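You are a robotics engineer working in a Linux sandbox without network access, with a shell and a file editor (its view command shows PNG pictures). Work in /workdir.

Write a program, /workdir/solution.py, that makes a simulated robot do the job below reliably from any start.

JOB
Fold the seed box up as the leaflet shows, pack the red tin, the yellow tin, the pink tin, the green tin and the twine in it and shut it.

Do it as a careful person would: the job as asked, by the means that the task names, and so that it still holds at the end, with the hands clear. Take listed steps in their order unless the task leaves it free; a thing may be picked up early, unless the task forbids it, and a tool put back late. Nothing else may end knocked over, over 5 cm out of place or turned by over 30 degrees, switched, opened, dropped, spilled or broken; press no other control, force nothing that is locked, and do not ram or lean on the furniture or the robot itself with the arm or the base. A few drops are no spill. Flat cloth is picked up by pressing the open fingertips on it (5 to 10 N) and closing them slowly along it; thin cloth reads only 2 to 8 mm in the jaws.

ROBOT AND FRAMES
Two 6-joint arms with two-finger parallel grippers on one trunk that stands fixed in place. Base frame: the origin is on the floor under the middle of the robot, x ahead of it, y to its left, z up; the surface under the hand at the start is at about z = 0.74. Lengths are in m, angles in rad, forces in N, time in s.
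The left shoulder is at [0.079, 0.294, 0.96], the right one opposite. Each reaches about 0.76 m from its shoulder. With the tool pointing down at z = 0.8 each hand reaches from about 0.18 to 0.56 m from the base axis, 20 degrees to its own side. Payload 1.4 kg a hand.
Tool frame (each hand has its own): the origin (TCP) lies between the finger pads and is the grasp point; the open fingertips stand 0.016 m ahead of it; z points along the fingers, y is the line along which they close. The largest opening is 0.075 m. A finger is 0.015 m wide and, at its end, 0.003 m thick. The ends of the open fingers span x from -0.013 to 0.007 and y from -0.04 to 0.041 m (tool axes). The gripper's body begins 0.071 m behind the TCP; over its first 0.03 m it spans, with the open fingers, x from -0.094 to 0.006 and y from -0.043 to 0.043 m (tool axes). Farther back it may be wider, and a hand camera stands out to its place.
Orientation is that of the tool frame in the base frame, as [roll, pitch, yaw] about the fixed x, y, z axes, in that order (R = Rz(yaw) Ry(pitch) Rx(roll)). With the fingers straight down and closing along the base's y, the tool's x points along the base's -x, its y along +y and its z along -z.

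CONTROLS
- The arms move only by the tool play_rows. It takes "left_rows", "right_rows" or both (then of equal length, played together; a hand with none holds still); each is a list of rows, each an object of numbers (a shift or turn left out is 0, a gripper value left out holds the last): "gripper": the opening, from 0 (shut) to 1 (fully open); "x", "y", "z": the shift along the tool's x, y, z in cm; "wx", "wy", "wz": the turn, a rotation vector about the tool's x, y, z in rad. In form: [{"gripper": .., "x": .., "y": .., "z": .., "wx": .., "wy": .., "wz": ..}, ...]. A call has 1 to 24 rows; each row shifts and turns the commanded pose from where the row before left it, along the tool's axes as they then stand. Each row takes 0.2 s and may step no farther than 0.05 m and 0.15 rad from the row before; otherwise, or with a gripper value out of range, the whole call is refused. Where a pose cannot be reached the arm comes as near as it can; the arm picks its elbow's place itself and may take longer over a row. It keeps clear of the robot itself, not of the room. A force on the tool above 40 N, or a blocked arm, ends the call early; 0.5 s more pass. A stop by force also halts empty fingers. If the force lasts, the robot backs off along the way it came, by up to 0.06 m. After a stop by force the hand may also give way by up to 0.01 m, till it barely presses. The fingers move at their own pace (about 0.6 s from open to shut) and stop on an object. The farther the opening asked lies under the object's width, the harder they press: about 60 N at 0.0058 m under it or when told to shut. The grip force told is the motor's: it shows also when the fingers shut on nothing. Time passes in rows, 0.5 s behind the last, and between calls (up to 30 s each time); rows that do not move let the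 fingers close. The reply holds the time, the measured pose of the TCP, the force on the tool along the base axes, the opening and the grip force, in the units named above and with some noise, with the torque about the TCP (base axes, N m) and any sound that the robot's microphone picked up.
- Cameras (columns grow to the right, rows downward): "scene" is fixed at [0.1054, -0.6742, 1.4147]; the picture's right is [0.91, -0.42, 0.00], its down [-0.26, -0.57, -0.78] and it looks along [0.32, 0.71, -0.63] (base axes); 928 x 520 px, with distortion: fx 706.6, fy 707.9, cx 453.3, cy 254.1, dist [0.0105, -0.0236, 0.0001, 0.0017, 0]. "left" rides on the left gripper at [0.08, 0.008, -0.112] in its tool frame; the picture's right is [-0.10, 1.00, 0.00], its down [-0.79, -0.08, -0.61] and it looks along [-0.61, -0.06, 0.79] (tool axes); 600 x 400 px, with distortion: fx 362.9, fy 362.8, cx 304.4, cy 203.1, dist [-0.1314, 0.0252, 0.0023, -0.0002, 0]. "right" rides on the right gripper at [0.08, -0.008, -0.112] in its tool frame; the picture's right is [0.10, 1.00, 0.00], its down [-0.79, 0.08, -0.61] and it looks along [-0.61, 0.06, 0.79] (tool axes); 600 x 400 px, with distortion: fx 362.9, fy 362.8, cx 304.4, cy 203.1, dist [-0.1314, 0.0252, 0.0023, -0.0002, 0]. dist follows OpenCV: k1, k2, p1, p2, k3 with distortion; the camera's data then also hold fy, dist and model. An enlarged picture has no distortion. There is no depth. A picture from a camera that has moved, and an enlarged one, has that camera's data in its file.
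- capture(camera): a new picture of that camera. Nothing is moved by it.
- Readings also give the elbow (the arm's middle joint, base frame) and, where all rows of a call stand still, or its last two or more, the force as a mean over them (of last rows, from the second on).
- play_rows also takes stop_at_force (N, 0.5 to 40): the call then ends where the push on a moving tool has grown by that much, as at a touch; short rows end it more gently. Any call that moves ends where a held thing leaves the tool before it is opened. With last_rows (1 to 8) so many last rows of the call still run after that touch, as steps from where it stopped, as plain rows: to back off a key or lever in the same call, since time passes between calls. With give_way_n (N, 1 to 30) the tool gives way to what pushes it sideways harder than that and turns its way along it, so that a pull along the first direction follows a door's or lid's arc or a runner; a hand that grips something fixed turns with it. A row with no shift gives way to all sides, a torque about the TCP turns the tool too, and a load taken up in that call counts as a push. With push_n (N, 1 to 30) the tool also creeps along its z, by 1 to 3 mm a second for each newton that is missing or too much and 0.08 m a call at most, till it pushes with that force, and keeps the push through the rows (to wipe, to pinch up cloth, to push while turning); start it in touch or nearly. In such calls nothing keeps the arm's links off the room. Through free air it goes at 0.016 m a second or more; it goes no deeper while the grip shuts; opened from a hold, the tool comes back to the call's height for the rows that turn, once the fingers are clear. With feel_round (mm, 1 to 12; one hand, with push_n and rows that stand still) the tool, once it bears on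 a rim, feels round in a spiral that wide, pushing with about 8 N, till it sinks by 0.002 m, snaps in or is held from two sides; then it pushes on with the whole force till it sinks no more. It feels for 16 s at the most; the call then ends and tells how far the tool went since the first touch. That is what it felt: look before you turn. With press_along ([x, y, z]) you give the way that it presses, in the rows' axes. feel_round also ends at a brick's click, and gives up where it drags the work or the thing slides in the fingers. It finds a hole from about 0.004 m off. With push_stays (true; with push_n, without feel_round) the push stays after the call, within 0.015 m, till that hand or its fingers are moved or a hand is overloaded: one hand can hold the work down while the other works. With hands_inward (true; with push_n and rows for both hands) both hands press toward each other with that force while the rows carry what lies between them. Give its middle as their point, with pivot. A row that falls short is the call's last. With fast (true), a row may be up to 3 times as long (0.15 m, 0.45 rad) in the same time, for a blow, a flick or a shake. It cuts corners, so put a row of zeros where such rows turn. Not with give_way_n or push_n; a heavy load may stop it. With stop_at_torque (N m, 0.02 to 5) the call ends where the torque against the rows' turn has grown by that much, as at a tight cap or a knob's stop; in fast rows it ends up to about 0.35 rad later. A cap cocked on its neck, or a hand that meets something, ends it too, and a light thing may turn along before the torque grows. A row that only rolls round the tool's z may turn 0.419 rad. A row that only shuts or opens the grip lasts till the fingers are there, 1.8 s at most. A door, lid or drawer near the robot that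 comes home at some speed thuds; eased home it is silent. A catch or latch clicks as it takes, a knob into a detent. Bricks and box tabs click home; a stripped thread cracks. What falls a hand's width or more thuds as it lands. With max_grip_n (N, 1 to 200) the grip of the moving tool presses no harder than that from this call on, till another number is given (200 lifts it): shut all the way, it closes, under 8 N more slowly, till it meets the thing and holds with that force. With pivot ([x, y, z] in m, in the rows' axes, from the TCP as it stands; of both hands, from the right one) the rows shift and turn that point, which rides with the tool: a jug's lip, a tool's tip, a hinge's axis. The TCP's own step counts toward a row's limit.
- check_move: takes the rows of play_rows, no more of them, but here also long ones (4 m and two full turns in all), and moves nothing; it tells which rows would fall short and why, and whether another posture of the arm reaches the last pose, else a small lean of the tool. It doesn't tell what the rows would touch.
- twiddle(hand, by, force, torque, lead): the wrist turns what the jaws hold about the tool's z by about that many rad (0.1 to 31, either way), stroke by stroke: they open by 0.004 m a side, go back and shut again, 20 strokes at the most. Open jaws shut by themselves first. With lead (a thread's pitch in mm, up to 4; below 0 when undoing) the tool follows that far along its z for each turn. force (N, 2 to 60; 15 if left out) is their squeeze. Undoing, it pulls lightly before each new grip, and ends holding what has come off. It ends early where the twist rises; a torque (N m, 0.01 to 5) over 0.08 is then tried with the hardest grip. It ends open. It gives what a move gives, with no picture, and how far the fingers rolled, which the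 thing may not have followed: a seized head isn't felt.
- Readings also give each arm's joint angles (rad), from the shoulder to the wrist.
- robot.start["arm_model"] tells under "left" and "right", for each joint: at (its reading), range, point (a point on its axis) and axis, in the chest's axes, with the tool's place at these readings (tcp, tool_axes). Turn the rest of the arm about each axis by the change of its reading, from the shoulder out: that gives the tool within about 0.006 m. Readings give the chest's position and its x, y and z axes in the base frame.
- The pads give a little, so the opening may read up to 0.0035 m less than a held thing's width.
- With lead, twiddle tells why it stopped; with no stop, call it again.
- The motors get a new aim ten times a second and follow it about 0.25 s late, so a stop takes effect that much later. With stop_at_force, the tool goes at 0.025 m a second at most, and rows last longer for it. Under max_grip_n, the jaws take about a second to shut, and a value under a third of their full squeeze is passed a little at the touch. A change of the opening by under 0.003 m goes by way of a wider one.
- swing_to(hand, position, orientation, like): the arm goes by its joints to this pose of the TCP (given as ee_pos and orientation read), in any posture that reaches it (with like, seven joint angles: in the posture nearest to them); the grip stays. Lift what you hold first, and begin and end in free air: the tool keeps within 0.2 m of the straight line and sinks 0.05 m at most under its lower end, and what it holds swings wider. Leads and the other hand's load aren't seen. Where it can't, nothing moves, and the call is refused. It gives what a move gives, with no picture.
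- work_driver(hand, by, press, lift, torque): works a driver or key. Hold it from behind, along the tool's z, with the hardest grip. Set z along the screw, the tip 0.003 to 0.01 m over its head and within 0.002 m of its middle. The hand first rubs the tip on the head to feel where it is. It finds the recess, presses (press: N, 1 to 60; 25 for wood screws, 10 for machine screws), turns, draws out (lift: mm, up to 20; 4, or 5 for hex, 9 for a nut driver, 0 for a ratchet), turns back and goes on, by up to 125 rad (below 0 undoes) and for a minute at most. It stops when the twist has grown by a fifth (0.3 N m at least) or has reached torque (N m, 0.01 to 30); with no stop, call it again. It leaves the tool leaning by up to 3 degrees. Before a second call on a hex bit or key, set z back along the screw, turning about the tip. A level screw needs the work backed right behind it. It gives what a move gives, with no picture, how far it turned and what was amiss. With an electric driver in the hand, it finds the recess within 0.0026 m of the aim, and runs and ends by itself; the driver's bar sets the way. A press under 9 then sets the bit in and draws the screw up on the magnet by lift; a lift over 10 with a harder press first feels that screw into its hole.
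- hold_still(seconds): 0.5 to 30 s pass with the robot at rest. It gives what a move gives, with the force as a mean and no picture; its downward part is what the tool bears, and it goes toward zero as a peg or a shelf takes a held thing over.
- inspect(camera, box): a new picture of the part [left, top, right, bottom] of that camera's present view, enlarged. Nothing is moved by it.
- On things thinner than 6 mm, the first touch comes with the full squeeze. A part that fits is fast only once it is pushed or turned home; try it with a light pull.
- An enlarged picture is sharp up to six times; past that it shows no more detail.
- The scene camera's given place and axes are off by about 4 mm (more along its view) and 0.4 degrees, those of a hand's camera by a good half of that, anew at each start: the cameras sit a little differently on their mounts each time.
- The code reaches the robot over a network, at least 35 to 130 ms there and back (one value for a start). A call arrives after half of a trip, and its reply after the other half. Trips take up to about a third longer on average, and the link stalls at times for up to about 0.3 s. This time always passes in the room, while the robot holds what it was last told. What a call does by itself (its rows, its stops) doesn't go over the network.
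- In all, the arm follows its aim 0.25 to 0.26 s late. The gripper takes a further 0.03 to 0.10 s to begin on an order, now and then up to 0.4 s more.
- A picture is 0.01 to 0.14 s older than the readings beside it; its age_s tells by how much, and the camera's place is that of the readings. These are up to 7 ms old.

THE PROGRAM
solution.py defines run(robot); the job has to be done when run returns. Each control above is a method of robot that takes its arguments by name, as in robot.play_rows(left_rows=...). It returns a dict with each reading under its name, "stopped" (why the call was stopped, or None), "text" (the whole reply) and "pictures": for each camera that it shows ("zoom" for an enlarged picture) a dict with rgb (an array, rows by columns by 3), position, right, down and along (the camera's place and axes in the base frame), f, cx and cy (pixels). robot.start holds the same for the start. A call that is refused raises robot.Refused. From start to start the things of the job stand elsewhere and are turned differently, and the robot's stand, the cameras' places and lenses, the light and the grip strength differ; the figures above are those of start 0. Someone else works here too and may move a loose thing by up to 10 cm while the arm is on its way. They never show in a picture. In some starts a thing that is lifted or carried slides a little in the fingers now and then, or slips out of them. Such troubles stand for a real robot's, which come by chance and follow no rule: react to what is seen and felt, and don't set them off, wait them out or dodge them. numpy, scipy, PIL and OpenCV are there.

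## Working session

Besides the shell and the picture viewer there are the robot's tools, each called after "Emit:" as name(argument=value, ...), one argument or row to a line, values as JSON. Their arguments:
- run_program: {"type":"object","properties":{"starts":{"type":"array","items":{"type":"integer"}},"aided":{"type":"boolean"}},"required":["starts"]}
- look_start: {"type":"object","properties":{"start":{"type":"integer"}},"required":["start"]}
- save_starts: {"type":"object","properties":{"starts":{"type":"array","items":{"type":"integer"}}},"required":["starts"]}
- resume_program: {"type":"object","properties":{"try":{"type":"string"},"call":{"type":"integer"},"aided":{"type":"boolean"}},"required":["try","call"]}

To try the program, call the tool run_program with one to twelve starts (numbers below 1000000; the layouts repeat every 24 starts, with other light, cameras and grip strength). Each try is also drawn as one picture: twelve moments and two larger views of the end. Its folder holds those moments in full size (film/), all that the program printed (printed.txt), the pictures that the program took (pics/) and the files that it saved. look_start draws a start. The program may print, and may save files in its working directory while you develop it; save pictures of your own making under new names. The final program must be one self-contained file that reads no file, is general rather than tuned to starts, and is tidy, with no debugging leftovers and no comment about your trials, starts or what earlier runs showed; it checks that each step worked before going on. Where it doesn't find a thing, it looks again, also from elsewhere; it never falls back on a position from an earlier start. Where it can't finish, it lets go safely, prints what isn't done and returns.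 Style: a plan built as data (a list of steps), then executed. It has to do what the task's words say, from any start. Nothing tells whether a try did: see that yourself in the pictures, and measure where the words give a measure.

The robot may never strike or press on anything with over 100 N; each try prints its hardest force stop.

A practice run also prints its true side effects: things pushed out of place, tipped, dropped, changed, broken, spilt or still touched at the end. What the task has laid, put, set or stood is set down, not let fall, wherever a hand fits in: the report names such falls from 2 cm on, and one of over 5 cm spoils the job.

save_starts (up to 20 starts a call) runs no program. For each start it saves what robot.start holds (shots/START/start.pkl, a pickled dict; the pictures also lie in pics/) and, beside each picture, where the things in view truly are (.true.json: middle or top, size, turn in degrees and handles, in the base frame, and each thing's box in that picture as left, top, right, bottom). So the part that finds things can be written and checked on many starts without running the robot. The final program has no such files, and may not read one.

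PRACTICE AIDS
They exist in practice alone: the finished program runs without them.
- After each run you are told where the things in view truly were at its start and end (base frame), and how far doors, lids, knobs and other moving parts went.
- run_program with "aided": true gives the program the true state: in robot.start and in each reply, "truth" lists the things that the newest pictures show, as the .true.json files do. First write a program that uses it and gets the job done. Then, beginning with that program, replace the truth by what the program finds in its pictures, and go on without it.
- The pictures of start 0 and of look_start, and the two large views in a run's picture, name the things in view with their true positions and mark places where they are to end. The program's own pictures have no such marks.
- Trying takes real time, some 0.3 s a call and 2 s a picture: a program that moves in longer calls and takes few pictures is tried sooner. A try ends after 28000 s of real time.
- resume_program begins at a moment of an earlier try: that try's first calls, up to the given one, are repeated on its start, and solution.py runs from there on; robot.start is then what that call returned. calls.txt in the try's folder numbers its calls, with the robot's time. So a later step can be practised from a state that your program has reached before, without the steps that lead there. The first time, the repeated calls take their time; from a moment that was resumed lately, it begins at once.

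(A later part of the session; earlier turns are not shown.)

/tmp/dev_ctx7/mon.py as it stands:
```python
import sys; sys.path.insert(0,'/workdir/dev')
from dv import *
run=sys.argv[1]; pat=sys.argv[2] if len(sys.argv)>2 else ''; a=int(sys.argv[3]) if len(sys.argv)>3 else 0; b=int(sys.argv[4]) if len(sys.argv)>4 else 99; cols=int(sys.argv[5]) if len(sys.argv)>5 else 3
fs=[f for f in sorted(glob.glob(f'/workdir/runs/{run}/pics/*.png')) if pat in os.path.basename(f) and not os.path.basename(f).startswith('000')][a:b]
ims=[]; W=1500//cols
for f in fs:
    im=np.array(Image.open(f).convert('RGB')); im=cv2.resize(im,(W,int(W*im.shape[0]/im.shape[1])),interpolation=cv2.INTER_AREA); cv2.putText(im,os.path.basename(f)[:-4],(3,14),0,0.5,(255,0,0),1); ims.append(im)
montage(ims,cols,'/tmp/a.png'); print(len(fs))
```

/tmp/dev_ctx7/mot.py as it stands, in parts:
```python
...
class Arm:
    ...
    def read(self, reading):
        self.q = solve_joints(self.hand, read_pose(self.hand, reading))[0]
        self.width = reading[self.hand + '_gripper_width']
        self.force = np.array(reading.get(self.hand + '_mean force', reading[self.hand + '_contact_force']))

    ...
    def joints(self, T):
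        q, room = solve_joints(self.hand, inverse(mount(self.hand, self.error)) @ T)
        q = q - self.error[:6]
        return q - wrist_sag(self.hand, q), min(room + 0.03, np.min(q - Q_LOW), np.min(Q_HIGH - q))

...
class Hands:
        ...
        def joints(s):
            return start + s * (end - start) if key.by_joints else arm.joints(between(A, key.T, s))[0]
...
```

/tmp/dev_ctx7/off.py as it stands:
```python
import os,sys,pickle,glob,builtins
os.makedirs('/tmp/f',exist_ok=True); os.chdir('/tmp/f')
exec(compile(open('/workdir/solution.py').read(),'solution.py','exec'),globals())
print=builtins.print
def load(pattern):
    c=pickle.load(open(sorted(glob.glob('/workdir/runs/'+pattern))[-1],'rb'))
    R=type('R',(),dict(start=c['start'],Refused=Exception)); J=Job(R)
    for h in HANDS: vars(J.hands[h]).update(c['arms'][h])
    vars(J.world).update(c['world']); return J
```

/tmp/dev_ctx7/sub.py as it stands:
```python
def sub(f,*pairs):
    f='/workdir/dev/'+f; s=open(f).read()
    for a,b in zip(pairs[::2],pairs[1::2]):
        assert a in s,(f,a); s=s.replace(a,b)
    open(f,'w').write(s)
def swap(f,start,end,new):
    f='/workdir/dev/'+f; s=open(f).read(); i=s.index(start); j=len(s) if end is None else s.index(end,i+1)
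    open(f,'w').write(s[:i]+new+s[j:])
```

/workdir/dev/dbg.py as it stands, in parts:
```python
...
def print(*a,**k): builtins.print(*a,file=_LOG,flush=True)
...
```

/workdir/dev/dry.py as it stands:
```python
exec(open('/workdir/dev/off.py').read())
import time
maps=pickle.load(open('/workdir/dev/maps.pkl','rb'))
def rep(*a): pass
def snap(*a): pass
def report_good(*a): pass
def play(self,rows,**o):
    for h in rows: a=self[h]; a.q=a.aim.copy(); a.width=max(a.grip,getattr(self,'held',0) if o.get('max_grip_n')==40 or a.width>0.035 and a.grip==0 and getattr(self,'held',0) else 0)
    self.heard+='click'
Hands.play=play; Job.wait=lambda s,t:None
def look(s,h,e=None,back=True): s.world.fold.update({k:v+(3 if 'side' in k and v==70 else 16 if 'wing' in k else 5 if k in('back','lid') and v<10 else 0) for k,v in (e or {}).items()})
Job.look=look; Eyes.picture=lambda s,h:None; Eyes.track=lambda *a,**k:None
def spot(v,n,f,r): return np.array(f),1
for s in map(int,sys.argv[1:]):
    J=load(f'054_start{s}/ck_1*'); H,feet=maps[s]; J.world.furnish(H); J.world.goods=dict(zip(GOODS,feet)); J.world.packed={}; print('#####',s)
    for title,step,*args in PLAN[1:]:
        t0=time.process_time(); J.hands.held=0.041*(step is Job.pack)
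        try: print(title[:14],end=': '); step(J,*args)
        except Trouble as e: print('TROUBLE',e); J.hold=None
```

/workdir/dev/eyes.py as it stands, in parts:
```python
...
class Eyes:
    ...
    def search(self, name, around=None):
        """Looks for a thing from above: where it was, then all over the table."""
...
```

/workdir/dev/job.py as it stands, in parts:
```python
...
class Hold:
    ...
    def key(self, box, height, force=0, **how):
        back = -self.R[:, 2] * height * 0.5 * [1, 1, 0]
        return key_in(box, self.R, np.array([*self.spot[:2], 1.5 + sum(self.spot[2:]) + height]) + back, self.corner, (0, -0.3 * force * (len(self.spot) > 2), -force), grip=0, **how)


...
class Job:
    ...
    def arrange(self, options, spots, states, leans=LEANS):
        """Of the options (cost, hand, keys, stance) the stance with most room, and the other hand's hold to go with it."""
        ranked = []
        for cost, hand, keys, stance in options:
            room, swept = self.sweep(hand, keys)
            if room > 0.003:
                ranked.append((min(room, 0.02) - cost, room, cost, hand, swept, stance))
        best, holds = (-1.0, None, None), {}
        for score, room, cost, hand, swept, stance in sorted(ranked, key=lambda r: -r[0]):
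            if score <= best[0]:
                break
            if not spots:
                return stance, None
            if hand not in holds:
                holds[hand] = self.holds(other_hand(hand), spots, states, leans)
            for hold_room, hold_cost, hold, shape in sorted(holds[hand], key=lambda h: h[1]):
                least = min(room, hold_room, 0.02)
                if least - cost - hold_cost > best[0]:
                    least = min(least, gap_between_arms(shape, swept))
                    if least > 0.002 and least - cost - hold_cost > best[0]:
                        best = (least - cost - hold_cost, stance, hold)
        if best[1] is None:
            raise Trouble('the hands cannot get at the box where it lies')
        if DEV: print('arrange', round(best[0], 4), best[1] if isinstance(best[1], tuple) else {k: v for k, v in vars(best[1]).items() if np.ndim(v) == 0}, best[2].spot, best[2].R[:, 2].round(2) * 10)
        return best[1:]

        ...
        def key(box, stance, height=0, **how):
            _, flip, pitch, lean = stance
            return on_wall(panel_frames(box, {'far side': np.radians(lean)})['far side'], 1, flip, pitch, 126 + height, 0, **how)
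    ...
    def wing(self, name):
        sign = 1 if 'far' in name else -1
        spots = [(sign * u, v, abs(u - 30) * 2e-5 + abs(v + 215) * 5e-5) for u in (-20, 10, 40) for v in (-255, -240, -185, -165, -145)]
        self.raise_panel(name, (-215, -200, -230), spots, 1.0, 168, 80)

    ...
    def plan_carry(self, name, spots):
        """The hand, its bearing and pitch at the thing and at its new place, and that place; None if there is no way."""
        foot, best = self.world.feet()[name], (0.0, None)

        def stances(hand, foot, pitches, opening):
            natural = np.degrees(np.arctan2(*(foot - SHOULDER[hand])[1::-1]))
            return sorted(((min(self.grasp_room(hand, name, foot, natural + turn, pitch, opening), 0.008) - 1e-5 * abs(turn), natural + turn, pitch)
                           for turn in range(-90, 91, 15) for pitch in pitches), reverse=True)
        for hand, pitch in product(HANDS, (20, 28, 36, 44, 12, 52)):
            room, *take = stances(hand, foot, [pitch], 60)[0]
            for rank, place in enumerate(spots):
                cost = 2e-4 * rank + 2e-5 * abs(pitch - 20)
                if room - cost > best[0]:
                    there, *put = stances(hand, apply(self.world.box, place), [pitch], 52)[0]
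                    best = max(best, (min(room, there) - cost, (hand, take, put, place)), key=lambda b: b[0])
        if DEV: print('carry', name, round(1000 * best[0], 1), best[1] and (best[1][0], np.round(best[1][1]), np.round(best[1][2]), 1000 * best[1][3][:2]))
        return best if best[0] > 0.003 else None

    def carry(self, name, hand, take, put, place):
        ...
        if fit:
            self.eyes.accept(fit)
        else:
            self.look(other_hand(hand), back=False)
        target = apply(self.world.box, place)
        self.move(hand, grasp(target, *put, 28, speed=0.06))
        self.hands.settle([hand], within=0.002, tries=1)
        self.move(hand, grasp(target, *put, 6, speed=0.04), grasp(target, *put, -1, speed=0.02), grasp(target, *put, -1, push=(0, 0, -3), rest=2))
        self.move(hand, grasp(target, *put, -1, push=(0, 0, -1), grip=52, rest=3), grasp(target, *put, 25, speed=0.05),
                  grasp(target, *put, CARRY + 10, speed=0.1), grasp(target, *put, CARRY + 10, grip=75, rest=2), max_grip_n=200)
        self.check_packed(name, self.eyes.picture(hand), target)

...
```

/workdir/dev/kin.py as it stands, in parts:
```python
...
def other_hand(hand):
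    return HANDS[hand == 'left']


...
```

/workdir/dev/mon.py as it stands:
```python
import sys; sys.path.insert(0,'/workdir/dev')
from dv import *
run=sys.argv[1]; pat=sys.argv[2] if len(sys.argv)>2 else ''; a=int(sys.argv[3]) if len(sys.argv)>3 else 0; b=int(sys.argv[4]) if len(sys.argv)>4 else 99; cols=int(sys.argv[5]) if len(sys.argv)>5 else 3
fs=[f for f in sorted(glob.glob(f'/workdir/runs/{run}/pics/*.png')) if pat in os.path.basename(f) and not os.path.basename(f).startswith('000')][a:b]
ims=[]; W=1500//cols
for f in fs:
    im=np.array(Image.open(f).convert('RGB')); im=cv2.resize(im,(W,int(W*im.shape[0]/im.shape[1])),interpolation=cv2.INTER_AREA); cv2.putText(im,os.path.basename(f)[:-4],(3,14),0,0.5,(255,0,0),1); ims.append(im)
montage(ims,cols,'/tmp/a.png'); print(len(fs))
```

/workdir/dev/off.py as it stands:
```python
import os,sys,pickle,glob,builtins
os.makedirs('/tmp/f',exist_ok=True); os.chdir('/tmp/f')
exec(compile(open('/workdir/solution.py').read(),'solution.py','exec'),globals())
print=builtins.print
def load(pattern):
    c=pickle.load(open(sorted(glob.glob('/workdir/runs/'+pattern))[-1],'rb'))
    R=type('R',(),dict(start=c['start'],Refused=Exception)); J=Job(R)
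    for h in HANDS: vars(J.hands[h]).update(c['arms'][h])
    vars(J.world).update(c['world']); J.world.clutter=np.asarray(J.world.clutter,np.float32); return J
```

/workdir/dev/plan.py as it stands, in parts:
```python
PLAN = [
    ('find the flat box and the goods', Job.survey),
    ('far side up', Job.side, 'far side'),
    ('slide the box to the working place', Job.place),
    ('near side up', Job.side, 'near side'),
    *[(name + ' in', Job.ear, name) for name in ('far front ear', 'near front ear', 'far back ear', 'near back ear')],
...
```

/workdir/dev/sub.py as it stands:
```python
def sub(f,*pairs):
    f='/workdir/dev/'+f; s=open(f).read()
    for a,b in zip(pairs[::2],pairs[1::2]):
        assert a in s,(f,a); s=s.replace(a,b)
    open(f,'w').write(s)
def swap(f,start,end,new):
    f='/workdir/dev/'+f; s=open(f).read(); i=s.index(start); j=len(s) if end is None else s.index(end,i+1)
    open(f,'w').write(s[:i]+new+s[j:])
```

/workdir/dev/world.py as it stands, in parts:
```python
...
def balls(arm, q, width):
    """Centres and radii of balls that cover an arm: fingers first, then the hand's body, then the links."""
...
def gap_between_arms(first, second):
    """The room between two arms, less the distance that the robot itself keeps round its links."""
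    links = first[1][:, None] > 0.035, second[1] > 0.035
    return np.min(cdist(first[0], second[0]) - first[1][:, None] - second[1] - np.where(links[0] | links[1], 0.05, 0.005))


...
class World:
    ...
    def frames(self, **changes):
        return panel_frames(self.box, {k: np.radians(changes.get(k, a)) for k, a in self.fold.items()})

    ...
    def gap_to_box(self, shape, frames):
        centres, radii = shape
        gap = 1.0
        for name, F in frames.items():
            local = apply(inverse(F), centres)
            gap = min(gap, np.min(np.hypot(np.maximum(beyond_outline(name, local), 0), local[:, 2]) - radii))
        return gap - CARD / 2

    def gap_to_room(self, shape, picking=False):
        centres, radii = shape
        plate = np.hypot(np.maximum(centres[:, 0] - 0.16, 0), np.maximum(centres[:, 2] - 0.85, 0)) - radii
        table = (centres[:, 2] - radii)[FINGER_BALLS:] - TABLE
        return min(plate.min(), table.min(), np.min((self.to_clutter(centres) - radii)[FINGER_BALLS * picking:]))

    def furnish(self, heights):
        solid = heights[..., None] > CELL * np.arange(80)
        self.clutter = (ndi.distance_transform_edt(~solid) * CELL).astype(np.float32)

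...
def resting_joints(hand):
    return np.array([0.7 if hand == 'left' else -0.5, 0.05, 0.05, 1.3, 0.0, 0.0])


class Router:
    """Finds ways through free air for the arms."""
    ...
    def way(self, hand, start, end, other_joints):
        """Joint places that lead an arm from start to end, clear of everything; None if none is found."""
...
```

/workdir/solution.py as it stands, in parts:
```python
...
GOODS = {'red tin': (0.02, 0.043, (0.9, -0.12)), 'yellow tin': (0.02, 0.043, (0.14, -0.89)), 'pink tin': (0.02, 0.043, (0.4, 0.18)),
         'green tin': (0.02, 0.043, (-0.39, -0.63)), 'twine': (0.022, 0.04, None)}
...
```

```bash
cd /workdir; python3 - <<'E'
import sys; sys.path.insert(0,'/workdir/dev')
from sub import *
sub('job.py',"[pitch], 52)[0]","[pitch], 44)[0]","grip=52, rest=3","grip=50, rest=3")
sub('job.py',"best[2].spot, best[2].R[:, 2].round(2) * 10)","best[2].spot)","{k: v for k, v in vars(best[1]).items() if np.ndim(v) == 0}","[vars(best[1])[k] for k in ('hand', 'along', 'flip', 'pitch')]")
sub('job.py',"(best[1][0], np.round(best[1][1]), np.round(best[1][2]), 1000 * best[1][3][:2]))","f'{best[1][0]} {np.round(best[1][1])} {np.round(best[1][2])} {1000 * best[1][3][:2]}')")
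E
dev/mk d1; (python3 dev/dry.py 0 1 2 3 4 5 > /tmp/d1.txt 2>&1 &  python3 dev/dry.py 6 7 8 9 10 11 > /tmp/d2.txt 2>&1; wait); cat /tmp/d1.txt /tmp/d2.txt > /tmp/d.txt
cat > dev/drysum.py <<'E'
import re
for blk in open('/tmp/d.txt').read().split('#####')[1:]:
    L=blk.split('\n'); out=[L[0]]
    for l in L[1:]:
        m=re.search(r'arrange (\S+) [\[(].(\w)',l)
        if m: out.append(f"{''.join(w[0] for w in l.split(':')[0].split()[:2])}:{m[2].upper()}{1000*float(m[1]):.0f}")
        m=re.search(r'place (.*)',l)
        if m: out.append(m[1])
        m=re.search(r'carry .*?(\S+) (\w)(eft|ight) \[\s*\S+\s+(\d+)\.\] .*\[(.*)\]',l)
        if m: out.append(f"{m[2].upper()}{m[4]}{'m' if m[5].split()[0]=='0.' else ''}/{float(m[1]):.0f}")
        if 'TROUBLE' in l or 'Error' in l: out.append('!!'+l)
    print(*out)
E
python3 dev/drysum.py
```

```text
 0 fs:L7 [365. 140.] 3.0 room 15 ns:L8 ff:L20 nf:L20 fb:L16 nb:L18 fw:L16 iw:L16 fw:R11 nw:R-1 lf:R12 L28/7 R44/7 L36/5 L52/5 R20m/8
 1 fs:L11 [360. 250.] 3.0 room 17 ns:L8 ff:L20 nf:L20 fb:L18 nb:L18 fw:L16 iw:L16 fw:L2 nw:R-0 lf:R10 L28/7 L36/5 L28/5 L36/1 L36m/8 L20/6 L44m/7
 2 fs:L9 !!TROUBLE a pose is out of the left arm's reach [355.  30.] 0.0 room 15 ns:R3 ff:L20 nf:L20 fb:R18 nb:R18 fw:L13 iw:L12 fw:R16 nw:R8 lf:R8 R12/8 R20/7 R36/7 L44/7 L44m/7
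 3 fs:L6 [355.  30.] 0.0 room 15 ns:R0 ff:L20 nf:L20 fb:R18 nb:R16 fw:L14 iw:L17 fw:R16 nw:R8 lf:R11 R12/8 R28/7 R36/7 L44/7 L20m/8
 4 fs:L15 [360. 250.] 3.0 room 17 ns:L8 ff:L20 nf:L20 fb:L18 nb:L18 fw:L14 iw:L14 fw:L3 !!TROUBLE no free way for the arms nw:R1 lf:R10 L12/8 L20/8 L36/5 L28/5 L36m/8
 5 fs:L13 [365.  90.] 0.0 room 15 ns:R8 ff:L20 nf:L20 fb:L17 nb:L18 fw:L16 iw:L16 fw:R12 nw:R2 lf:R15 R20/7 R28/7 L52/5 L36/5 L28m/8
 6 fs:L16 [350. 140.] 0.0 room 15 ns:L2 ff:L20 nf:L20 fb:L18 nb:L18 fw:L14 iw:L14 fw:R2 nw:R-3 lf:R14 R12/7 R28/7 R36/7 L52/6 L20m/8
 7 fs:R8 [360.  60.] 3.0 room 16 ns:L5 ff:L20 nf:L20 fb:R18 nb:R16 fw:L15 iw:L16 fw:R16 nw:R9 lf:R19 R20/8 R28/7 L44/7 L44/7 L20m/8
 8 fs:L9 [365.  90.] 0.0 room 15 ns:L8 ff:L20 nf:L20 fb:L17 nb:L18 fw:L14 iw:L14 fw:R12 nw:R4 lf:R15 L36/6 R44/7 R44/7 R36/2 R36m/8 L52/5 R28m/8
 9 fs:L8 [360. 250.] 3.0 room 17 ns:L9 ff:L20 nf:L20 fb:L18 nb:L18 fw:L15 iw:L15 fw:L2 nw:R-0 lf:R10 L36/6 L36/7 L36/5 L28/2 L28m/8 L20/6 L28m/8
 10 fs:L15 [365. 140.] 0.0 room 20 ns:L10 ff:L20 nf:L20 fb:L18 nb:L18 fw:L14 iw:L14 fw:R1 nw:R0 lf:R18 L28/7 L44/7 R36/7 L52/6 R28m/8
 11 fs:L15 [355.  60.] 3.0 room 17 ns:R0 ff:L19 nf:L20 fb:R18 nb:R18 fw:L16 iw:L17 fw:R16 nw:R9 lf:R19 L44/7 R36/7 R36/7 R28/5 R20m/8
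```

```bash
cd /workdir; sed -i "s/except Trouble as e: print('TROUBLE',e); J.hold=None/except Trouble as e: print('TROUBLE',e,[(f.name,f.line[:90]) for f in traceback.extract_tb(e.__traceback__)[2:-1]]); J.hold=None/; s/for title,step,\*args in PLAN\[1:\]:/for title,step,*args in PLAN[1:int(os.environ.get('U',99))]:/" dev/dry.py; U=2 python3 dev/dry.py 2 | cut -c1-500; U=11 python3 dev/dry.py 4 | tail -2 | cut -c1-400; python3 dev/mon.py 054_start1 scene 0 1 1
```

```text
##### 2
far side up: arrange 0.0094 ['left', 25, -1, -15] [10, -30]
TROUBLE a pose is out of the left arm's reach [('raise_panel', ''), ('lift_edge', ''), ('move', '')]
far wing up: arrange 0.0027 ['left', -215, 1, 15] [-20, -185]
TROUBLE no free way for the arms [('raise_panel', ''), ('get_at', '')]
1
```

View /workdir/runs/054_start7/pics/000_scene.png

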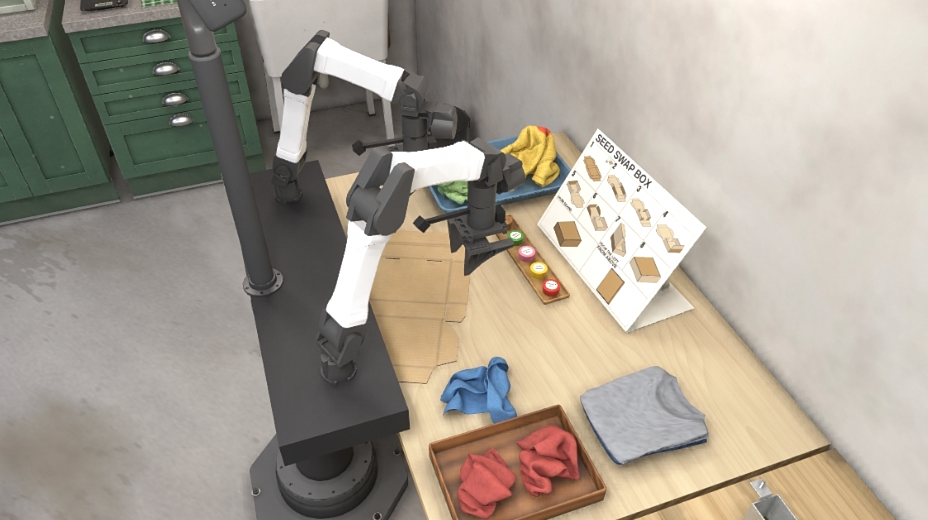

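```bash
cd /workdir; cat > /tmp/r1.py <<'E'
import sys,os; sys.argv=['x']; exec(open('/workdir/dev/dry.py').read())
J=load('054_start4/ck_1*'); H,feet=maps[4]; J.world.furnish(H); J.world.goods=dict(zip(GOODS,feet)); J.world.packed={}
p0=print; print=lambda *a,**k:None
for title,step,*args in PLAN[1:10]: step(J,*args)
print=p0; og=Router.go
def go(s,**t):
    q={h:s.hands[h].joints(T)[0] for h,T in t.items()}; B={h:balls(s.hands[h],q[h],s.hands[h].width) for h in q}
    print('between',gap_between_arms(*B.values()),{h:(s.world.gap_to_room(B[h]),s.world.gap_to_box(B[h],s.world.frames())) for h in q}, {h:(10*q[h]).round() for h in q})
    for h in q: print(h,'rest vs',gap_between_arms(B[h],balls(s.hands[other_hand(h)],resting_joints(other_hand(h)),.075)), s.way(h,resting_joints(h),q[h],resting_joints(other_hand(h))) is not None, s.way(h,resting_joints(h),q[h],q[other_hand(h)]) is not None)
    og(s,**t)
Router.go=go; J.wing('far wing')
E
python3 /tmp/r1.py 2>&1 | sed 's/np.float64//g' | cut -c1-300 | tail -12
```

```text
Traceback (most recent call last):
  File "/tmp/r1.py", line 11, in <module>
    Router.go=go; J.wing('far wing')
                  ~~~~~~^^^^^^^^^^^^
  File "solution.py", line 1752, in wing
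  File "solution.py", line 1542, in raise_panel
  File "solution.py", line 1536, in get_at
  File "/tmp/r1.py", line 10, in go
    og(s,**t)
    ~~^^^^^^^
  File "solution.py", line 600, in go
Trouble: no free way for the arms
```

```bash
cd /workdir; sed -i 's/^p0=print; /p0=builtins.print; /; s/^print=p0; /print=p0; /' /tmp/r1.py; python3 /tmp/r1.py 2>/dev/null | sed 's/np.float64//g' | cut -c1-300 | tail -12; wc -l solution.py
```

```text
arrange 0.0027 ['left', -215, 1, 15] [-20, -185]
between -0.001125664882926189 {'right': ((0.04967903678218269), (0.04528187425971286)), 'left': ((0.051130825132131574), (0.04252102079982101))} {'right': array([12.,  7.,  2.,  3., -7., -5.]), 'left': array([-5., 10., -6., 10., -2., 10.])}
right rest vs 0.11534410599835619 True False
left rest vs 0.35553736075507136 True False
2070 solution.py
```

```bash
cd /workdir; python3 - <<'E'
import sys; sys.path.insert(0,'/workdir/dev')
from sub import *
sub('job.py',"""                    least = min(least, gap_between_arms(shape, swept))
""","""                    arm, first = self.hands[hold.hand], tuple(part[:len(shape[1])] for part in swept)
                    least = min(least, gap_between_arms(shape, swept))
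                    if least > 0.002:
                        least = min(least, gap_between_arms(balls(arm, arm.joints(hold.key(self.world.box, 70).T)[0], 0.0), first))
""")
E
dev/mk d1; U=12 python3 dev/dry.py 4 | tail -2; cp solution.py /tmp/sol_055.py
```

```text
far wing up: arrange 0.0015 ['left', -200, 1, 30] [40, -255]
near wing up: arrange -0.0003 ['right', -230, 1, 30] [-10, -145]
```

Emit:
run_program(
  starts=[0,1,2,4,5,6],
  aided=true,
)

```text
start 0: the program ran to its end; ended at 1204 s after 586 calls; force stops 1, the hardest at 44 N; side effects: swap box is still touched; swap box inner is still touched; swap box roll is still touched; picture: runs/055_start0/film.png
truly, at the start (base frame, m): seed box middle [0.29, 0.097, 0.741], turned 173.0 degrees; red tin middle [0.596, 0.084, 0.755], turned -31.0 degrees; seed box inside top [0.29, 0.095, 0.743], turned 173.0 degrees; yellow tin middle [0.595, 0.018, 0.755], turned -14.0 degrees; pink tin middle [0.593, -0.048, 0.755], turned 3.0 degrees; green tin middle [0.592, -0.114, 0.755], turned 20.0 degrees; twine middle [0.59, -0.18, 0.756], turned -91.0 degrees; hand towel middle [0.34, -0.266, 0.76]; seed box front wall middle [0.303, 0.198, 0.741], turned to -0.0 degrees (shut 90.0, open 0.0); seed box wall top middle [0.307, 0.227, 0.741], turned to 0.0 degrees (shut 90.0, open 0.0); seed box left lid wing middle [0.374, -0.118, 0.741], turned to 0.0 degrees (shut 90.0, open 0.0); seed box inner wall middle [0.311, 0.255, 0.741], turned to 0.0 degrees (shut 90.0, open 0.0); seed box left front ear middle [0.424, 0.183, 0.741], turned to -0.0 degrees (shut 90.0, open 0.0); seed box lid flap middle [0.252, -0.192, 0.741], turned to 0.0 degrees (shut 90.0, open 0.0); seed box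 lid middle [0.264, -0.101, 0.741], turned to -0.0 degrees (shut 90.0, open 0.0); seed box left side middle [0.411, 0.081, 0.741], turned to -0.0 degrees (shut 90.0, open 0.0)
truly, at the end (base frame, m): seed box middle [0.364, 0.136, 0.741], turned -173.0 degrees; red tin middle [0.596, 0.084, 0.755], turned -31.0 degrees; seed box inside top [0.364, 0.134, 0.743], turned -173.0 degrees; yellow tin middle [0.595, 0.018, 0.755], turned -14.0 degrees; pink tin middle [0.593, -0.048, 0.755], turned 3.0 degrees; green tin middle [0.592, -0.114, 0.755], turned 20.0 degrees; twine middle [0.59, -0.18, 0.756], turned -91.0 degrees; seed box back wall middle [0.375, 0.034, 0.741], turned to 0.1 degrees (shut 90.0, open 0.0); seed box wall top middle [0.355, 0.209, 0.792], turned to 91.0 degrees (shut 90.0, open 0.0); seed box front wall middle [0.355, 0.212, 0.767], turned to 89.6 degrees (shut 90.0, open 0.0); seed box inner wall middle [0.356, 0.206, 0.767], turned to 89.3 degrees (shut 90.0, open 0.0); seed box left back ear middle [0.44, 0.07, 0.767], turned to 88.4 degrees (shut 90.0, open 0.0); seed box right back ear middle [0.304, 0.055, 0.767], turned to 88.0 degrees (shut 90.0, open 0.0); seed box right side middle [0.268, 0.125, 0.767], turned to 89.4 degrees (shut 90.0, open 0.0); seed box left side middle [0.46, 0.147, 0.767], turned to 89.4 degrees (shut 90.0, open 0.0); seed box lid middle [0.386, -0.062, 0.742], turned to -0.1 degrees (shut 90.0, open 0.0)
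truly, parts that move: seed box front wall turns from 90 (shut) to 0 (open) degrees: -0 at the start, -0.1 to 91.9 on the way, 89.6 at the end; seed box wall top turns from 90 (shut) to 0 (open) degrees: 0 at the start, -1 to 91.2 on the way, 91 at the end; seed box left lid wing turns from 90 (shut) to 0 (open) degrees: 0 at the start, 0 to 0.2 on the way, 0.2 at the end; seed box inner wall turns from 90 (shut) to 0 (open) degrees: 0 at the start, -0.6 to 122.3 on the way, 89.3 at the end; seed box left front ear turns from 90 (shut) to 0 (open) degrees: -0 at the start, -3.2 to 151.8 on the way, 89.6 at the end; seed box lid flap turns from 90 (shut) to 0 (open) degrees: 0 at the start, 0 to 0.2 on the way, 0.2 at the end; seed box lid turns from 90 (shut) to 0 (open) degrees: -0 at the start, -0.3 to 1.3 on the way, -0.1 at the end; seed box left side turns from 90 (shut) to 0 (open) degrees: -0 at the start, -0 to 136.1 on the way, 89.4 at the end

start 1: the program ran to its end; ended at 213 s after 108 calls; force stops 0; side effects: none; picture: runs/055_start1/film.png
truly, at the start (base frame, m): seed box middle [0.329, 0.241, 0.741], turned 154.0 degrees; red tin middle [0.625, 0.259, 0.755], turned -33.0 degrees; seed box inside top [0.328, 0.239, 0.743], turned 154.0 degrees; yellow tin middle [0.622, 0.194, 0.755], turned -16.0 degrees; pink tin middle [0.619, 0.128, 0.755], turned 1.0 degrees; green tin middle [0.615, 0.062, 0.755], turned 18.0 degrees; twine middle [0.612, -0.004, 0.756], turned -93.0 degrees; red sock middle [0.264, -0.369, 0.767]; dark wooden tray middle [0.328, -0.365, 0.76], turned -90.0 degrees; red sock middle [0.397, -0.365, 0.765]; seed box back wall middle [0.283, 0.149, 0.741], turned to -0.0 degrees (shut 90.0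, open 0.0); seed box right side middle [0.219, 0.295, 0.741], turned to 0.0 degrees (shut 90.0, open 0.0); seed box front wall middle [0.374, 0.332, 0.741], turned to -0.0 degrees (shut 90.0, open 0.0); seed box left side middle [0.438, 0.186, 0.741], turned to 0.0 degrees (shut 90.0, open 0.0); seed box wall top middle [0.387, 0.358, 0.741], turned to -0.0 degrees (shut 90.0, open 0.0); seed box right front ear middle [0.265, 0.387, 0.741], turned to -0.0 degrees (shut 90.0, open 0.0)
truly, at the end (base frame, m): seed box middle [0.329, 0.24, 0.741], turned 154.0 degrees; red tin middle [0.625, 0.259, 0.755], turned -33.0 degrees; seed box inside top [0.328, 0.238, 0.743], turned 154.0 degrees; yellow tin middle [0.622, 0.194, 0.755], turned -16.0 degrees; pink tin middle [0.619, 0.128, 0.755], turned 1.0 degrees; green tin middle [0.615, 0.062, 0.755], turned 18.0 degrees; twine middle [0.612, -0.004, 0.756], turned -93.0 degrees; seed box back wall middle [0.283, 0.148, 0.742], turned to 0.0 degrees (shut 90.0, open 0.0); seed box left side middle [0.438, 0.186, 0.742], turned to 0.1 degrees (shut 90.0, open 0.0); seed box left front ear middle [0.484, 0.277, 0.742], turned to -0.0 degrees (shut 90.0, open 0.0); seed box left back ear middle [0.393, 0.095, 0.742], turned to 0.1 degrees (shut 90.0, open 0.0); seed box lid middle [0.24, 0.061, 0.742], turned to -0.0 degrees (shut 90.0, open 0.0); seed box right back ear middle [0.174, 0.203, 0.742], turned to 0.1 degrees (shut 90.0, open 0.0); seed box right side middle [0.219, 0.294, 0.742], turned to 0.0 degrees (shut 90.0, open 0.0); seed box front wall middle [0.374, 0.332, 0.742], turned to -0.0 degrees (shut 90.0, open 0.0); seed box left lid wing middle [0.338, 0.009, 0.742], turned to 0.0 degrees (shut 90.0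, open 0.0)
truly, parts that move: seed box back wall turns from 90 (shut) to 0 (open) degrees: -0 at the start, -0 to -0 on the way, 0 at the end; seed box right side turns from 90 (shut) to 0 (open) degrees: 0 at the start, 0 to 0 on the way, 0 at the end; seed box front wall turns from 90 (shut) to 0 (open) degrees: -0 at the start, -0 to -0 on the way, -0 at the end; seed box left side turns from 90 (shut) to 0 (open) degrees: 0 at the start, 0 to 0.1 on the way, 0.1 at the end; seed box wall top turns from 90 (shut) to 0 (open) degrees: -0 at the start, -0 to -0 on the way, -0 at the end; seed box right front ear turns from 90 (shut) to 0 (open) degrees: -0 at the start, -0 to -0 on the way, -0 at the end; seed box lid turns from 90 (shut) to 0 (open) degrees: -0 at the start, -0 to -0 on the way, -0 at the end; seed box left lid wing turns from 90 (shut) to 0 (open) degrees: 0 at the start, 0 to 0 on the way, 0 at the end

start 2: the program ran to its end; ended at 176 s after 90 calls; force stops 0; side effects: swap box is still touched; picture: runs/055_start2/film.png
truly, at the start (base frame, m): seed box middle [0.314, 0.003, 0.741], turned 151.0 degrees; red tin middle [0.561, -0.179, 0.755], turned 127.0 degrees; seed box inside top [0.313, 0.002, 0.743], turned 151.0 degrees; yellow tin middle [0.587, -0.118, 0.755], turned 144.0 degrees; pink tin middle [0.613, -0.057, 0.755], turned 161.0 degrees; green tin middle [0.638, 0.004, 0.755], turned 178.0 degrees; twine middle [0.664, 0.065, 0.756], turned 67.0 degrees; seed box left lid wing middle [0.312, -0.228, 0.741], turned to 0.0 degrees (shut 90.0, open 0.0); seed box front wall middle [0.364, 0.093, 0.741], turned to -0.0 degrees (shut 90.0, open 0.0); seed box wall top middle [0.378, 0.118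, 0.741], turned to -0.0 degrees (shut 90.0, open 0.0); seed box left back ear middle [0.371, -0.145, 0.741], turned to 0.0 degrees (shut 90.0, open 0.0); seed box right front ear middle [0.257, 0.152, 0.741], turned to -0.0 degrees (shut 90.0, open 0.0); seed box inner wall middle [0.392, 0.143, 0.741], turned to -0.0 degrees (shut 90.0, open 0.0); seed box right side middle [0.207, 0.063, 0.741], turned to 0.0 degrees (shut 90.0, open 0.0); seed box lid middle [0.216, -0.171, 0.741], turned to -0.0 degrees (shut 90.0, open 0.0); seed box back wall middle [0.264, -0.086, 0.741], turned to -0.0 degrees (shut 90.0, open 0.0)
truly, at the end (base frame, m): seed box middle [0.3, -0.013, 0.741], turned 151.0 degrees; red tin middle [0.561, -0.179, 0.755], turned 127.0 degrees; seed box inside top [0.299, -0.015, 0.743], turned 151.0 degrees; yellow tin middle [0.587, -0.118, 0.755], turned 144.0 degrees; pink tin middle [0.613, -0.057, 0.755], turned 161.0 degrees; green tin middle [0.638, 0.004, 0.755], turned 178.0 degrees; twine middle [0.664, 0.065, 0.756], turned 67.0 degrees; seed box left side middle [0.407, -0.072, 0.742], turned to 0.1 degrees (shut 90.0, open 0.0); seed box back wall middle [0.251, -0.103, 0.741], turned to 0.0 degrees (shut 90.0, open 0.0); seed box left front ear middle [0.457, 0.018, 0.742], turned to 0.1 degrees (shut 90.0, open 0.0); seed box front wall middle [0.35, 0.076, 0.742], turned to 0.0 degrees (shut 90.0, open 0.0); seed box right side middle [0.193, 0.046, 0.742], turned to 0.1 degrees (shut 90.0, open 0.0); seed box left back ear middle [0.358, -0.161, 0.742], turned to 0.2 degrees (shut 90.0, open 0.0); seed box right back ear middle [0.144, -0.044, 0.742], turned to 0.1 degrees (shut 90.0, open 0.0); seed box wall top middle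 [0.363, 0.102, 0.742], turned to 0.0 degrees (shut 90.0, open 0.0); seed box lid middle [0.204, -0.188, 0.741], turned to -0.0 degrees (shut 90.0, open 0.0)
truly, parts that move: seed box left lid wing turns from 90 (shut) to 0 (open) degrees: 0 at the start, 0 to 0 on the way, 0 at the end; seed box front wall turns from 90 (shut) to 0 (open) degrees: -0 at the start, -0 to -0 on the way, 0 at the end; seed box wall top turns from 90 (shut) to 0 (open) degrees: -0 at the start, -0 to -0 on the way, 0 at the end; seed box left back ear turns from 90 (shut) to 0 (open) degrees: 0 at the start, 0 to 0.2 on the way, 0.2 at the end; seed box right front ear turns from 90 (shut) to 0 (open) degrees: -0 at the start, -0 to -0 on the way, -0 at the end; seed box inner wall turns from 90 (shut) to 0 (open) degrees: -0 at the start, -0 to -0 on the way, 0 at the end; seed box right side turns from 90 (shut) to 0 (open) degrees: 0 at the start, 0 to 0.1 on the way, 0.1 at the end; seed box lid turns from 90 (shut) to 0 (open) degrees: -0 at the start, -0 to -0 on the way, -0 at the end

start 4: the program ran to its end; ended at 200 s after 102 calls; force stops 0; side effects: swap box is still touched; picture: runs/055_start4/film.png
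truly, at the start (base frame, m): seed box middle [0.357, 0.262, 0.741], turned -179.0 degrees; red tin middle [0.573, 0.266, 0.755], turned -26.0 degrees; seed box inside top [0.358, 0.26, 0.743], turned -179.0 degrees; yellow tin middle [0.578, 0.2, 0.755], turned -9.0 degrees; pink tin middle [0.583, 0.134, 0.755], turned 8.0 degrees; green tin middle [0.588, 0.068, 0.755], turned 25.0 degrees; twine middle [0.593, 0.003, 0.756], turned -86.0 degrees; red sock middle [0.264, -0.369, 0.767]; dark wooden tray middle [0.328, -0.365, 0.76], turned -90.0 degrees; red sock middle [0.397, -0.365, 0.765]; seed box front wall middle [0.355, 0.364, 0.741], turned to -0.0 degrees (shut 90.0, open 0.0); hand towel middle [0.34, -0.166, 0.76]; seed box right side middle [0.235, 0.259, 0.741], turned to 0.0 degrees (shut 90.0, open 0.0); seed box wall top middle [0.354, 0.393, 0.741], turned to -0.0 degrees (shut 90.0, open 0.0); seed box back wall middle [0.36, 0.16, 0.741], turned to -0.0 degrees (shut 90.0, open 0.0); seed box right front ear middle [0.233, 0.361, 0.741], turned to -0.0 degrees (shut 90.0, open 0.0)
truly, at the end (base frame, m): seed box middle [0.357, 0.262, 0.741], turned -179.0 degrees; red tin middle [0.573, 0.266, 0.755], turned -26.0 degrees; seed box inside top [0.357, 0.26, 0.743], turned -179.0 degrees; yellow tin middle [0.578, 0.2, 0.755], turned -9.0 degrees; twine middle [0.593, 0.003, 0.756], turned -86.0 degrees; seed box back wall middle [0.36, 0.16, 0.742], turned to 0.0 degrees (shut 90.0, open 0.0); seed box left side middle [0.479, 0.265, 0.742], turned to 0.0 degrees (shut 90.0, open 0.0); seed box left front ear middle [0.477, 0.367, 0.742], turned to -0.0 degrees (shut 90.0, open 0.0); seed box right back ear middle [0.238, 0.157,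 0.742], turned to 0.1 degrees (shut 90.0, open 0.0); seed box right side middle [0.235, 0.259, 0.742], turned to 0.0 degrees (shut 90.0, open 0.0); seed box left back ear middle [0.482, 0.163, 0.742], turned to 0.1 degrees (shut 90.0, open 0.0); seed box lid middle [0.362, 0.063, 0.742], turned to -0.0 degrees (shut 90.0, open 0.0); seed box front wall middle [0.355, 0.364, 0.742], turned to 0.0 degrees (shut 90.0, open 0.0); seed box wall top middle [0.354, 0.393, 0.742], turned to -0.0 degrees (shut 90.0, open 0.0); seed box right front ear middle [0.233, 0.361, 0.742], turned to -0.0 degrees (shut 90.0, open 0.0); seed box inner wall middle [0.353, 0.421, 0.741], turned to -0.0 degrees (shut 90.0, open 0.0)
truly, parts that move: seed box front wall turns from 90 (shut) to 0 (open) degrees: -0 at the start, -0 to -0 on the way, 0 at the end; seed box right side turns from 90 (shut) to 0 (open) degrees: 0 at the start, 0 to 0 on the way, 0 at the end; seed box wall top turns from 90 (shut) to 0 (open) degrees: -0 at the start, -0 to -0 on the way, -0 at the end; seed box back wall turns from 90 (shut) to 0 (open) degrees: -0 at the start, -0 to -0 on the way, 0 at the end; seed box right front ear turns from 90 (shut) to 0 (open) degrees: -0 at the start, -0 to -0 on the way, -0 at the end; seed box right lid wing turns from 90 (shut) to 0 (open) degrees: 0 at the start, 0 to 0 on the way, 0 at the end; seed box right back ear turns from 90 (shut) to 0 (open) degrees: 0 at the start, 0 to 0.1 on the way, 0.1 at the end; seed box lid turns from 90 (shut) to 0 (open) degrees: 0 at the start, 0 to 0 on the way, -0 at the end

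start 5: the program ran to its end; ended at 814 s after 394 calls; force stops 2, the hardest at 44 N; side effects: none; picture: runs/055_start5/film.png
truly, at the start (base frame, m): seed box middle [0.358, 0.067, 0.741], turned 172.0 degrees; red tin middle [0.574, -0.141, 0.755], turned 143.0 degrees; seed box inside top [0.357, 0.065, 0.743], turned 172.0 degrees; yellow tin middle [0.582, -0.076, 0.755], turned 160.0 degrees; pink tin middle [0.59, -0.01, 0.755], turned 177.0 degrees; green tin middle [0.598, 0.055, 0.755], turned -166.0 degrees; twine middle [0.606, 0.121, 0.756], turned 83.0 degrees; seed box front wall middle [0.371, 0.168, 0.741], turned to -0.0 degrees (shut 90.0, open 0.0); seed box wall top middle [0.375, 0.197, 0.741], turned to -0.0 degrees (shut 90.0, open 0.0); seed box inner wall middle [0.379, 0.225, 0.741], turned to -0.0 degrees (shut 90.0, open 0.0); seed box right front ear middle [0.25, 0.185, 0.741], turned to -0.0 degrees (shut 90.0, open 0.0); red sock middle [0.314, -0.519, 0.767]; seed box left front ear middle [0.492, 0.153, 0.741], turned to -0.0 degrees (shut 90.0, open 0.0); seed box right side middle [0.237, 0.083, 0.741], turned to 0.0 degrees (shut 90.0, open 0.0); dark wooden tray middle [0.378, -0.515, 0.76], turned -90.0 degrees; seed box left side middle [0.479, 0.051, 0.741], turned to 0.0 degrees (shut 90.0, open 0.0)
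truly, at the end (base frame, m): seed box middle [0.366, 0.089, 0.741], turned 180.0 degrees; red tin middle [0.574, -0.141, 0.755], turned 143.0 degrees; seed box inside top [0.366, 0.087, 0.743], turned 180.0 degrees; yellow tin middle [0.582, -0.076, 0.755], turned 160.0 degrees; pink tin middle [0.59, -0.01, 0.755], turned 177.0 degrees; green tin middle [0.598, 0.055, 0.755], turned -166.0 degrees; twine middle [0.606, 0.121, 0.756], turned 83.0 degrees; seed box back wall middle [0.365, -0.013, 0.742], turned to 0.0 degrees (shut 90.0, open 0.0); seed box right front ear middle [0.299, 0.163, 0.767], turned to 89.6 degrees (shut 90.0, open 0.0); seed box left back ear middle [0.434, 0.015, 0.767], turned to 89.3 degrees (shut 90.0, open 0.0); seed box right back ear middle [0.297, 0.015, 0.767], turned to 88.6 degrees (shut 90.0, open 0.0); seed box front wall middle [0.366, 0.166, 0.767], turned to 89.4 degrees (shut 90.0, open 0.0); seed box inner wall middle [0.366, 0.159, 0.768], turned to 90.5 degrees (shut 90.0, open 0.0); seed box wall top middle [0.366, 0.163, 0.793], turned to 88.7 degrees (shut 90.0, open 0.0); seed box left side middle [0.463, 0.089, 0.767], turned to 89.3 degrees (shut 90.0, open 0.0); seed box right side middle [0.269, 0.089, 0.767], turned to 89.1 degrees (shut 90.0, open 0.0)
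truly, parts that move: seed box front wall turns from 90 (shut) to 0 (open) degrees: -0 at the start, -0.1 to 92.2 on the way, 89.4 at the end; seed box wall top turns from 90 (shut) to 0 (open) degrees: -0 at the start, -0.6 to 88.7 on the way, 88.7 at the end; seed box inner wall turns from 90 (shut) to 0 (open) degrees: -0 at the start, -0.3 to 123.1 on the way, 90.5 at the end; seed box right front ear turns from 90 (shut) to 0 (open) degrees: -0 at the start, -0.8 to 151.9 on the way, 89.6 at the end; seed box left front ear turns from 90 (shut) to 0 (open) degrees: -0 at the start, -3.5 to 151.5 on the way, 89.6 at the end; seed box right side turns from 90 (shut) to 0 (open) degrees: 0 at the start, 0 to 134.6 on the way, 89.1 at the end; seed box left side turns from 90 (shut) to 0 (open) degrees: 0 at the start, 0 to 136.2 on the way, 89.3 at the end; seed box right back ear turns from 90 (shut) to 0 (open) degrees: 0 at the start, -0.8 to 151.1 on the way, 88.6 at the end

start 6: the program ran to its end; ended at 154 s after 82 calls; force stops 0; side effects: none; picture: runs/055_start6/film.png
truly, at the start (base frame, m): seed box middle [0.344, 0.137, 0.741], turned 157.0 degrees; red tin middle [0.546, -0.117, 0.755], turned 145.0 degrees; seed box inside top [0.343, 0.136, 0.743], turned 157.0 degrees; yellow tin middle [0.552, -0.052, 0.755], turned 162.0 degrees; pink tin middle [0.557, 0.014, 0.755], turned 179.0 degrees; green tin middle [0.563, 0.08, 0.755], turned -164.0 degrees; twine middle [0.569, 0.146, 0.756], turned 85.0 degrees; seed box left lid wing middle [0.366, -0.093, 0.741], turned to 0.0 degrees (shut 90.0, open 0.0); seed box lid middle [0.265, -0.046, 0.741], turned to 0.0 degrees (shut 90.0, open 0.0); seed box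 lid flap middle [0.228, -0.131, 0.741], turned to 0.0 degrees (shut 90.0, open 0.0); hand towel middle [0.34, -0.267, 0.76]; seed box left back ear middle [0.416, -0.005, 0.741], turned to 0.0 degrees (shut 90.0, open 0.0); seed box back wall middle [0.303, 0.043, 0.741], turned to -0.0 degrees (shut 90.0, open 0.0); seed box right side middle [0.232, 0.186, 0.741], turned to 0.0 degrees (shut 90.0, open 0.0); seed box right lid wing middle [0.161, -0.004, 0.741], turned to 0.0 degrees (shut 90.0, open 0.0); seed box front wall middle [0.385, 0.231, 0.741], turned to -0.0 degrees (shut 90.0, open 0.0)
truly, at the end (base frame, m): seed box middle [0.331, 0.115, 0.741], turned 158.0 degrees; red tin middle [0.546, -0.117, 0.755], turned 145.0 degrees; seed box inside top [0.33, 0.114, 0.743], turned 158.0 degrees; yellow tin middle [0.552, -0.052, 0.755], turned 162.0 degrees; pink tin middle [0.557, 0.014, 0.755], turned 179.0 degrees; green tin middle [0.563, 0.08, 0.755], turned -164.0 degrees; twine middle [0.569, 0.146, 0.756], turned 85.0 degrees; seed box back wall middle [0.292, 0.02, 0.742], turned to 0.1 degrees (shut 90.0, open 0.0); seed box left front ear middle [0.482, 0.164, 0.742], turned to -0.0 degrees (shut 90.0, open 0.0); seed box left side middle [0.444, 0.069, 0.742], turned to 0.1 degrees (shut 90.0, open 0.0); seed box right back ear middle [0.179, 0.067, 0.742], turned to 0.1 degrees (shut 90.0, open 0.0); seed box right side middle [0.217, 0.161, 0.742], turned to 0.1 degrees (shut 90.0, open 0.0); seed box front wall middle [0.369, 0.21, 0.742], turned to 0.1 degrees (shut 90.0, open 0.0); seed box wall top middle [0.38, 0.237, 0.742], turned to 0.0 degrees (shut 90.0, open 0.0); seed box inner wall middle [0.391, 0.263, 0.742], turned to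 0.0 degrees (shut 90.0, open 0.0); seed box lid middle [0.256, -0.07, 0.742], turned to -0.1 degrees (shut 90.0, open 0.0)
truly, parts that move: seed box left lid wing turns from 90 (shut) to 0 (open) degrees: 0 at the start, 0 to 0 on the way, 0 at the end; seed box lid turns from 90 (shut) to 0 (open) degrees: 0 at the start, -0.1 to 0 on the way, -0.1 at the end; seed box lid flap turns from 90 (shut) to 0 (open) degrees: 0 at the start, 0 to 0 on the way, 0 at the end; seed box left back ear turns from 90 (shut) to 0 (open) degrees: 0 at the start, 0 to 0.2 on the way, 0.2 at the end; seed box back wall turns from 90 (shut) to 0 (open) degrees: -0 at the start, -0 to 0.1 on the way, 0.1 at the end; seed box right side turns from 90 (shut) to 0 (open) degrees: 0 at the start, 0 to 0.1 on the way, 0.1 at the end; seed box right lid wing turns from 90 (shut) to 0 (open) degrees: 0 at the start, 0 to 0 on the way, 0 at the end; seed box front wall turns from 90 (shut) to 0 (open) degrees: -0 at the start, -0 to 0.1 on the way, 0.1 at the end
```

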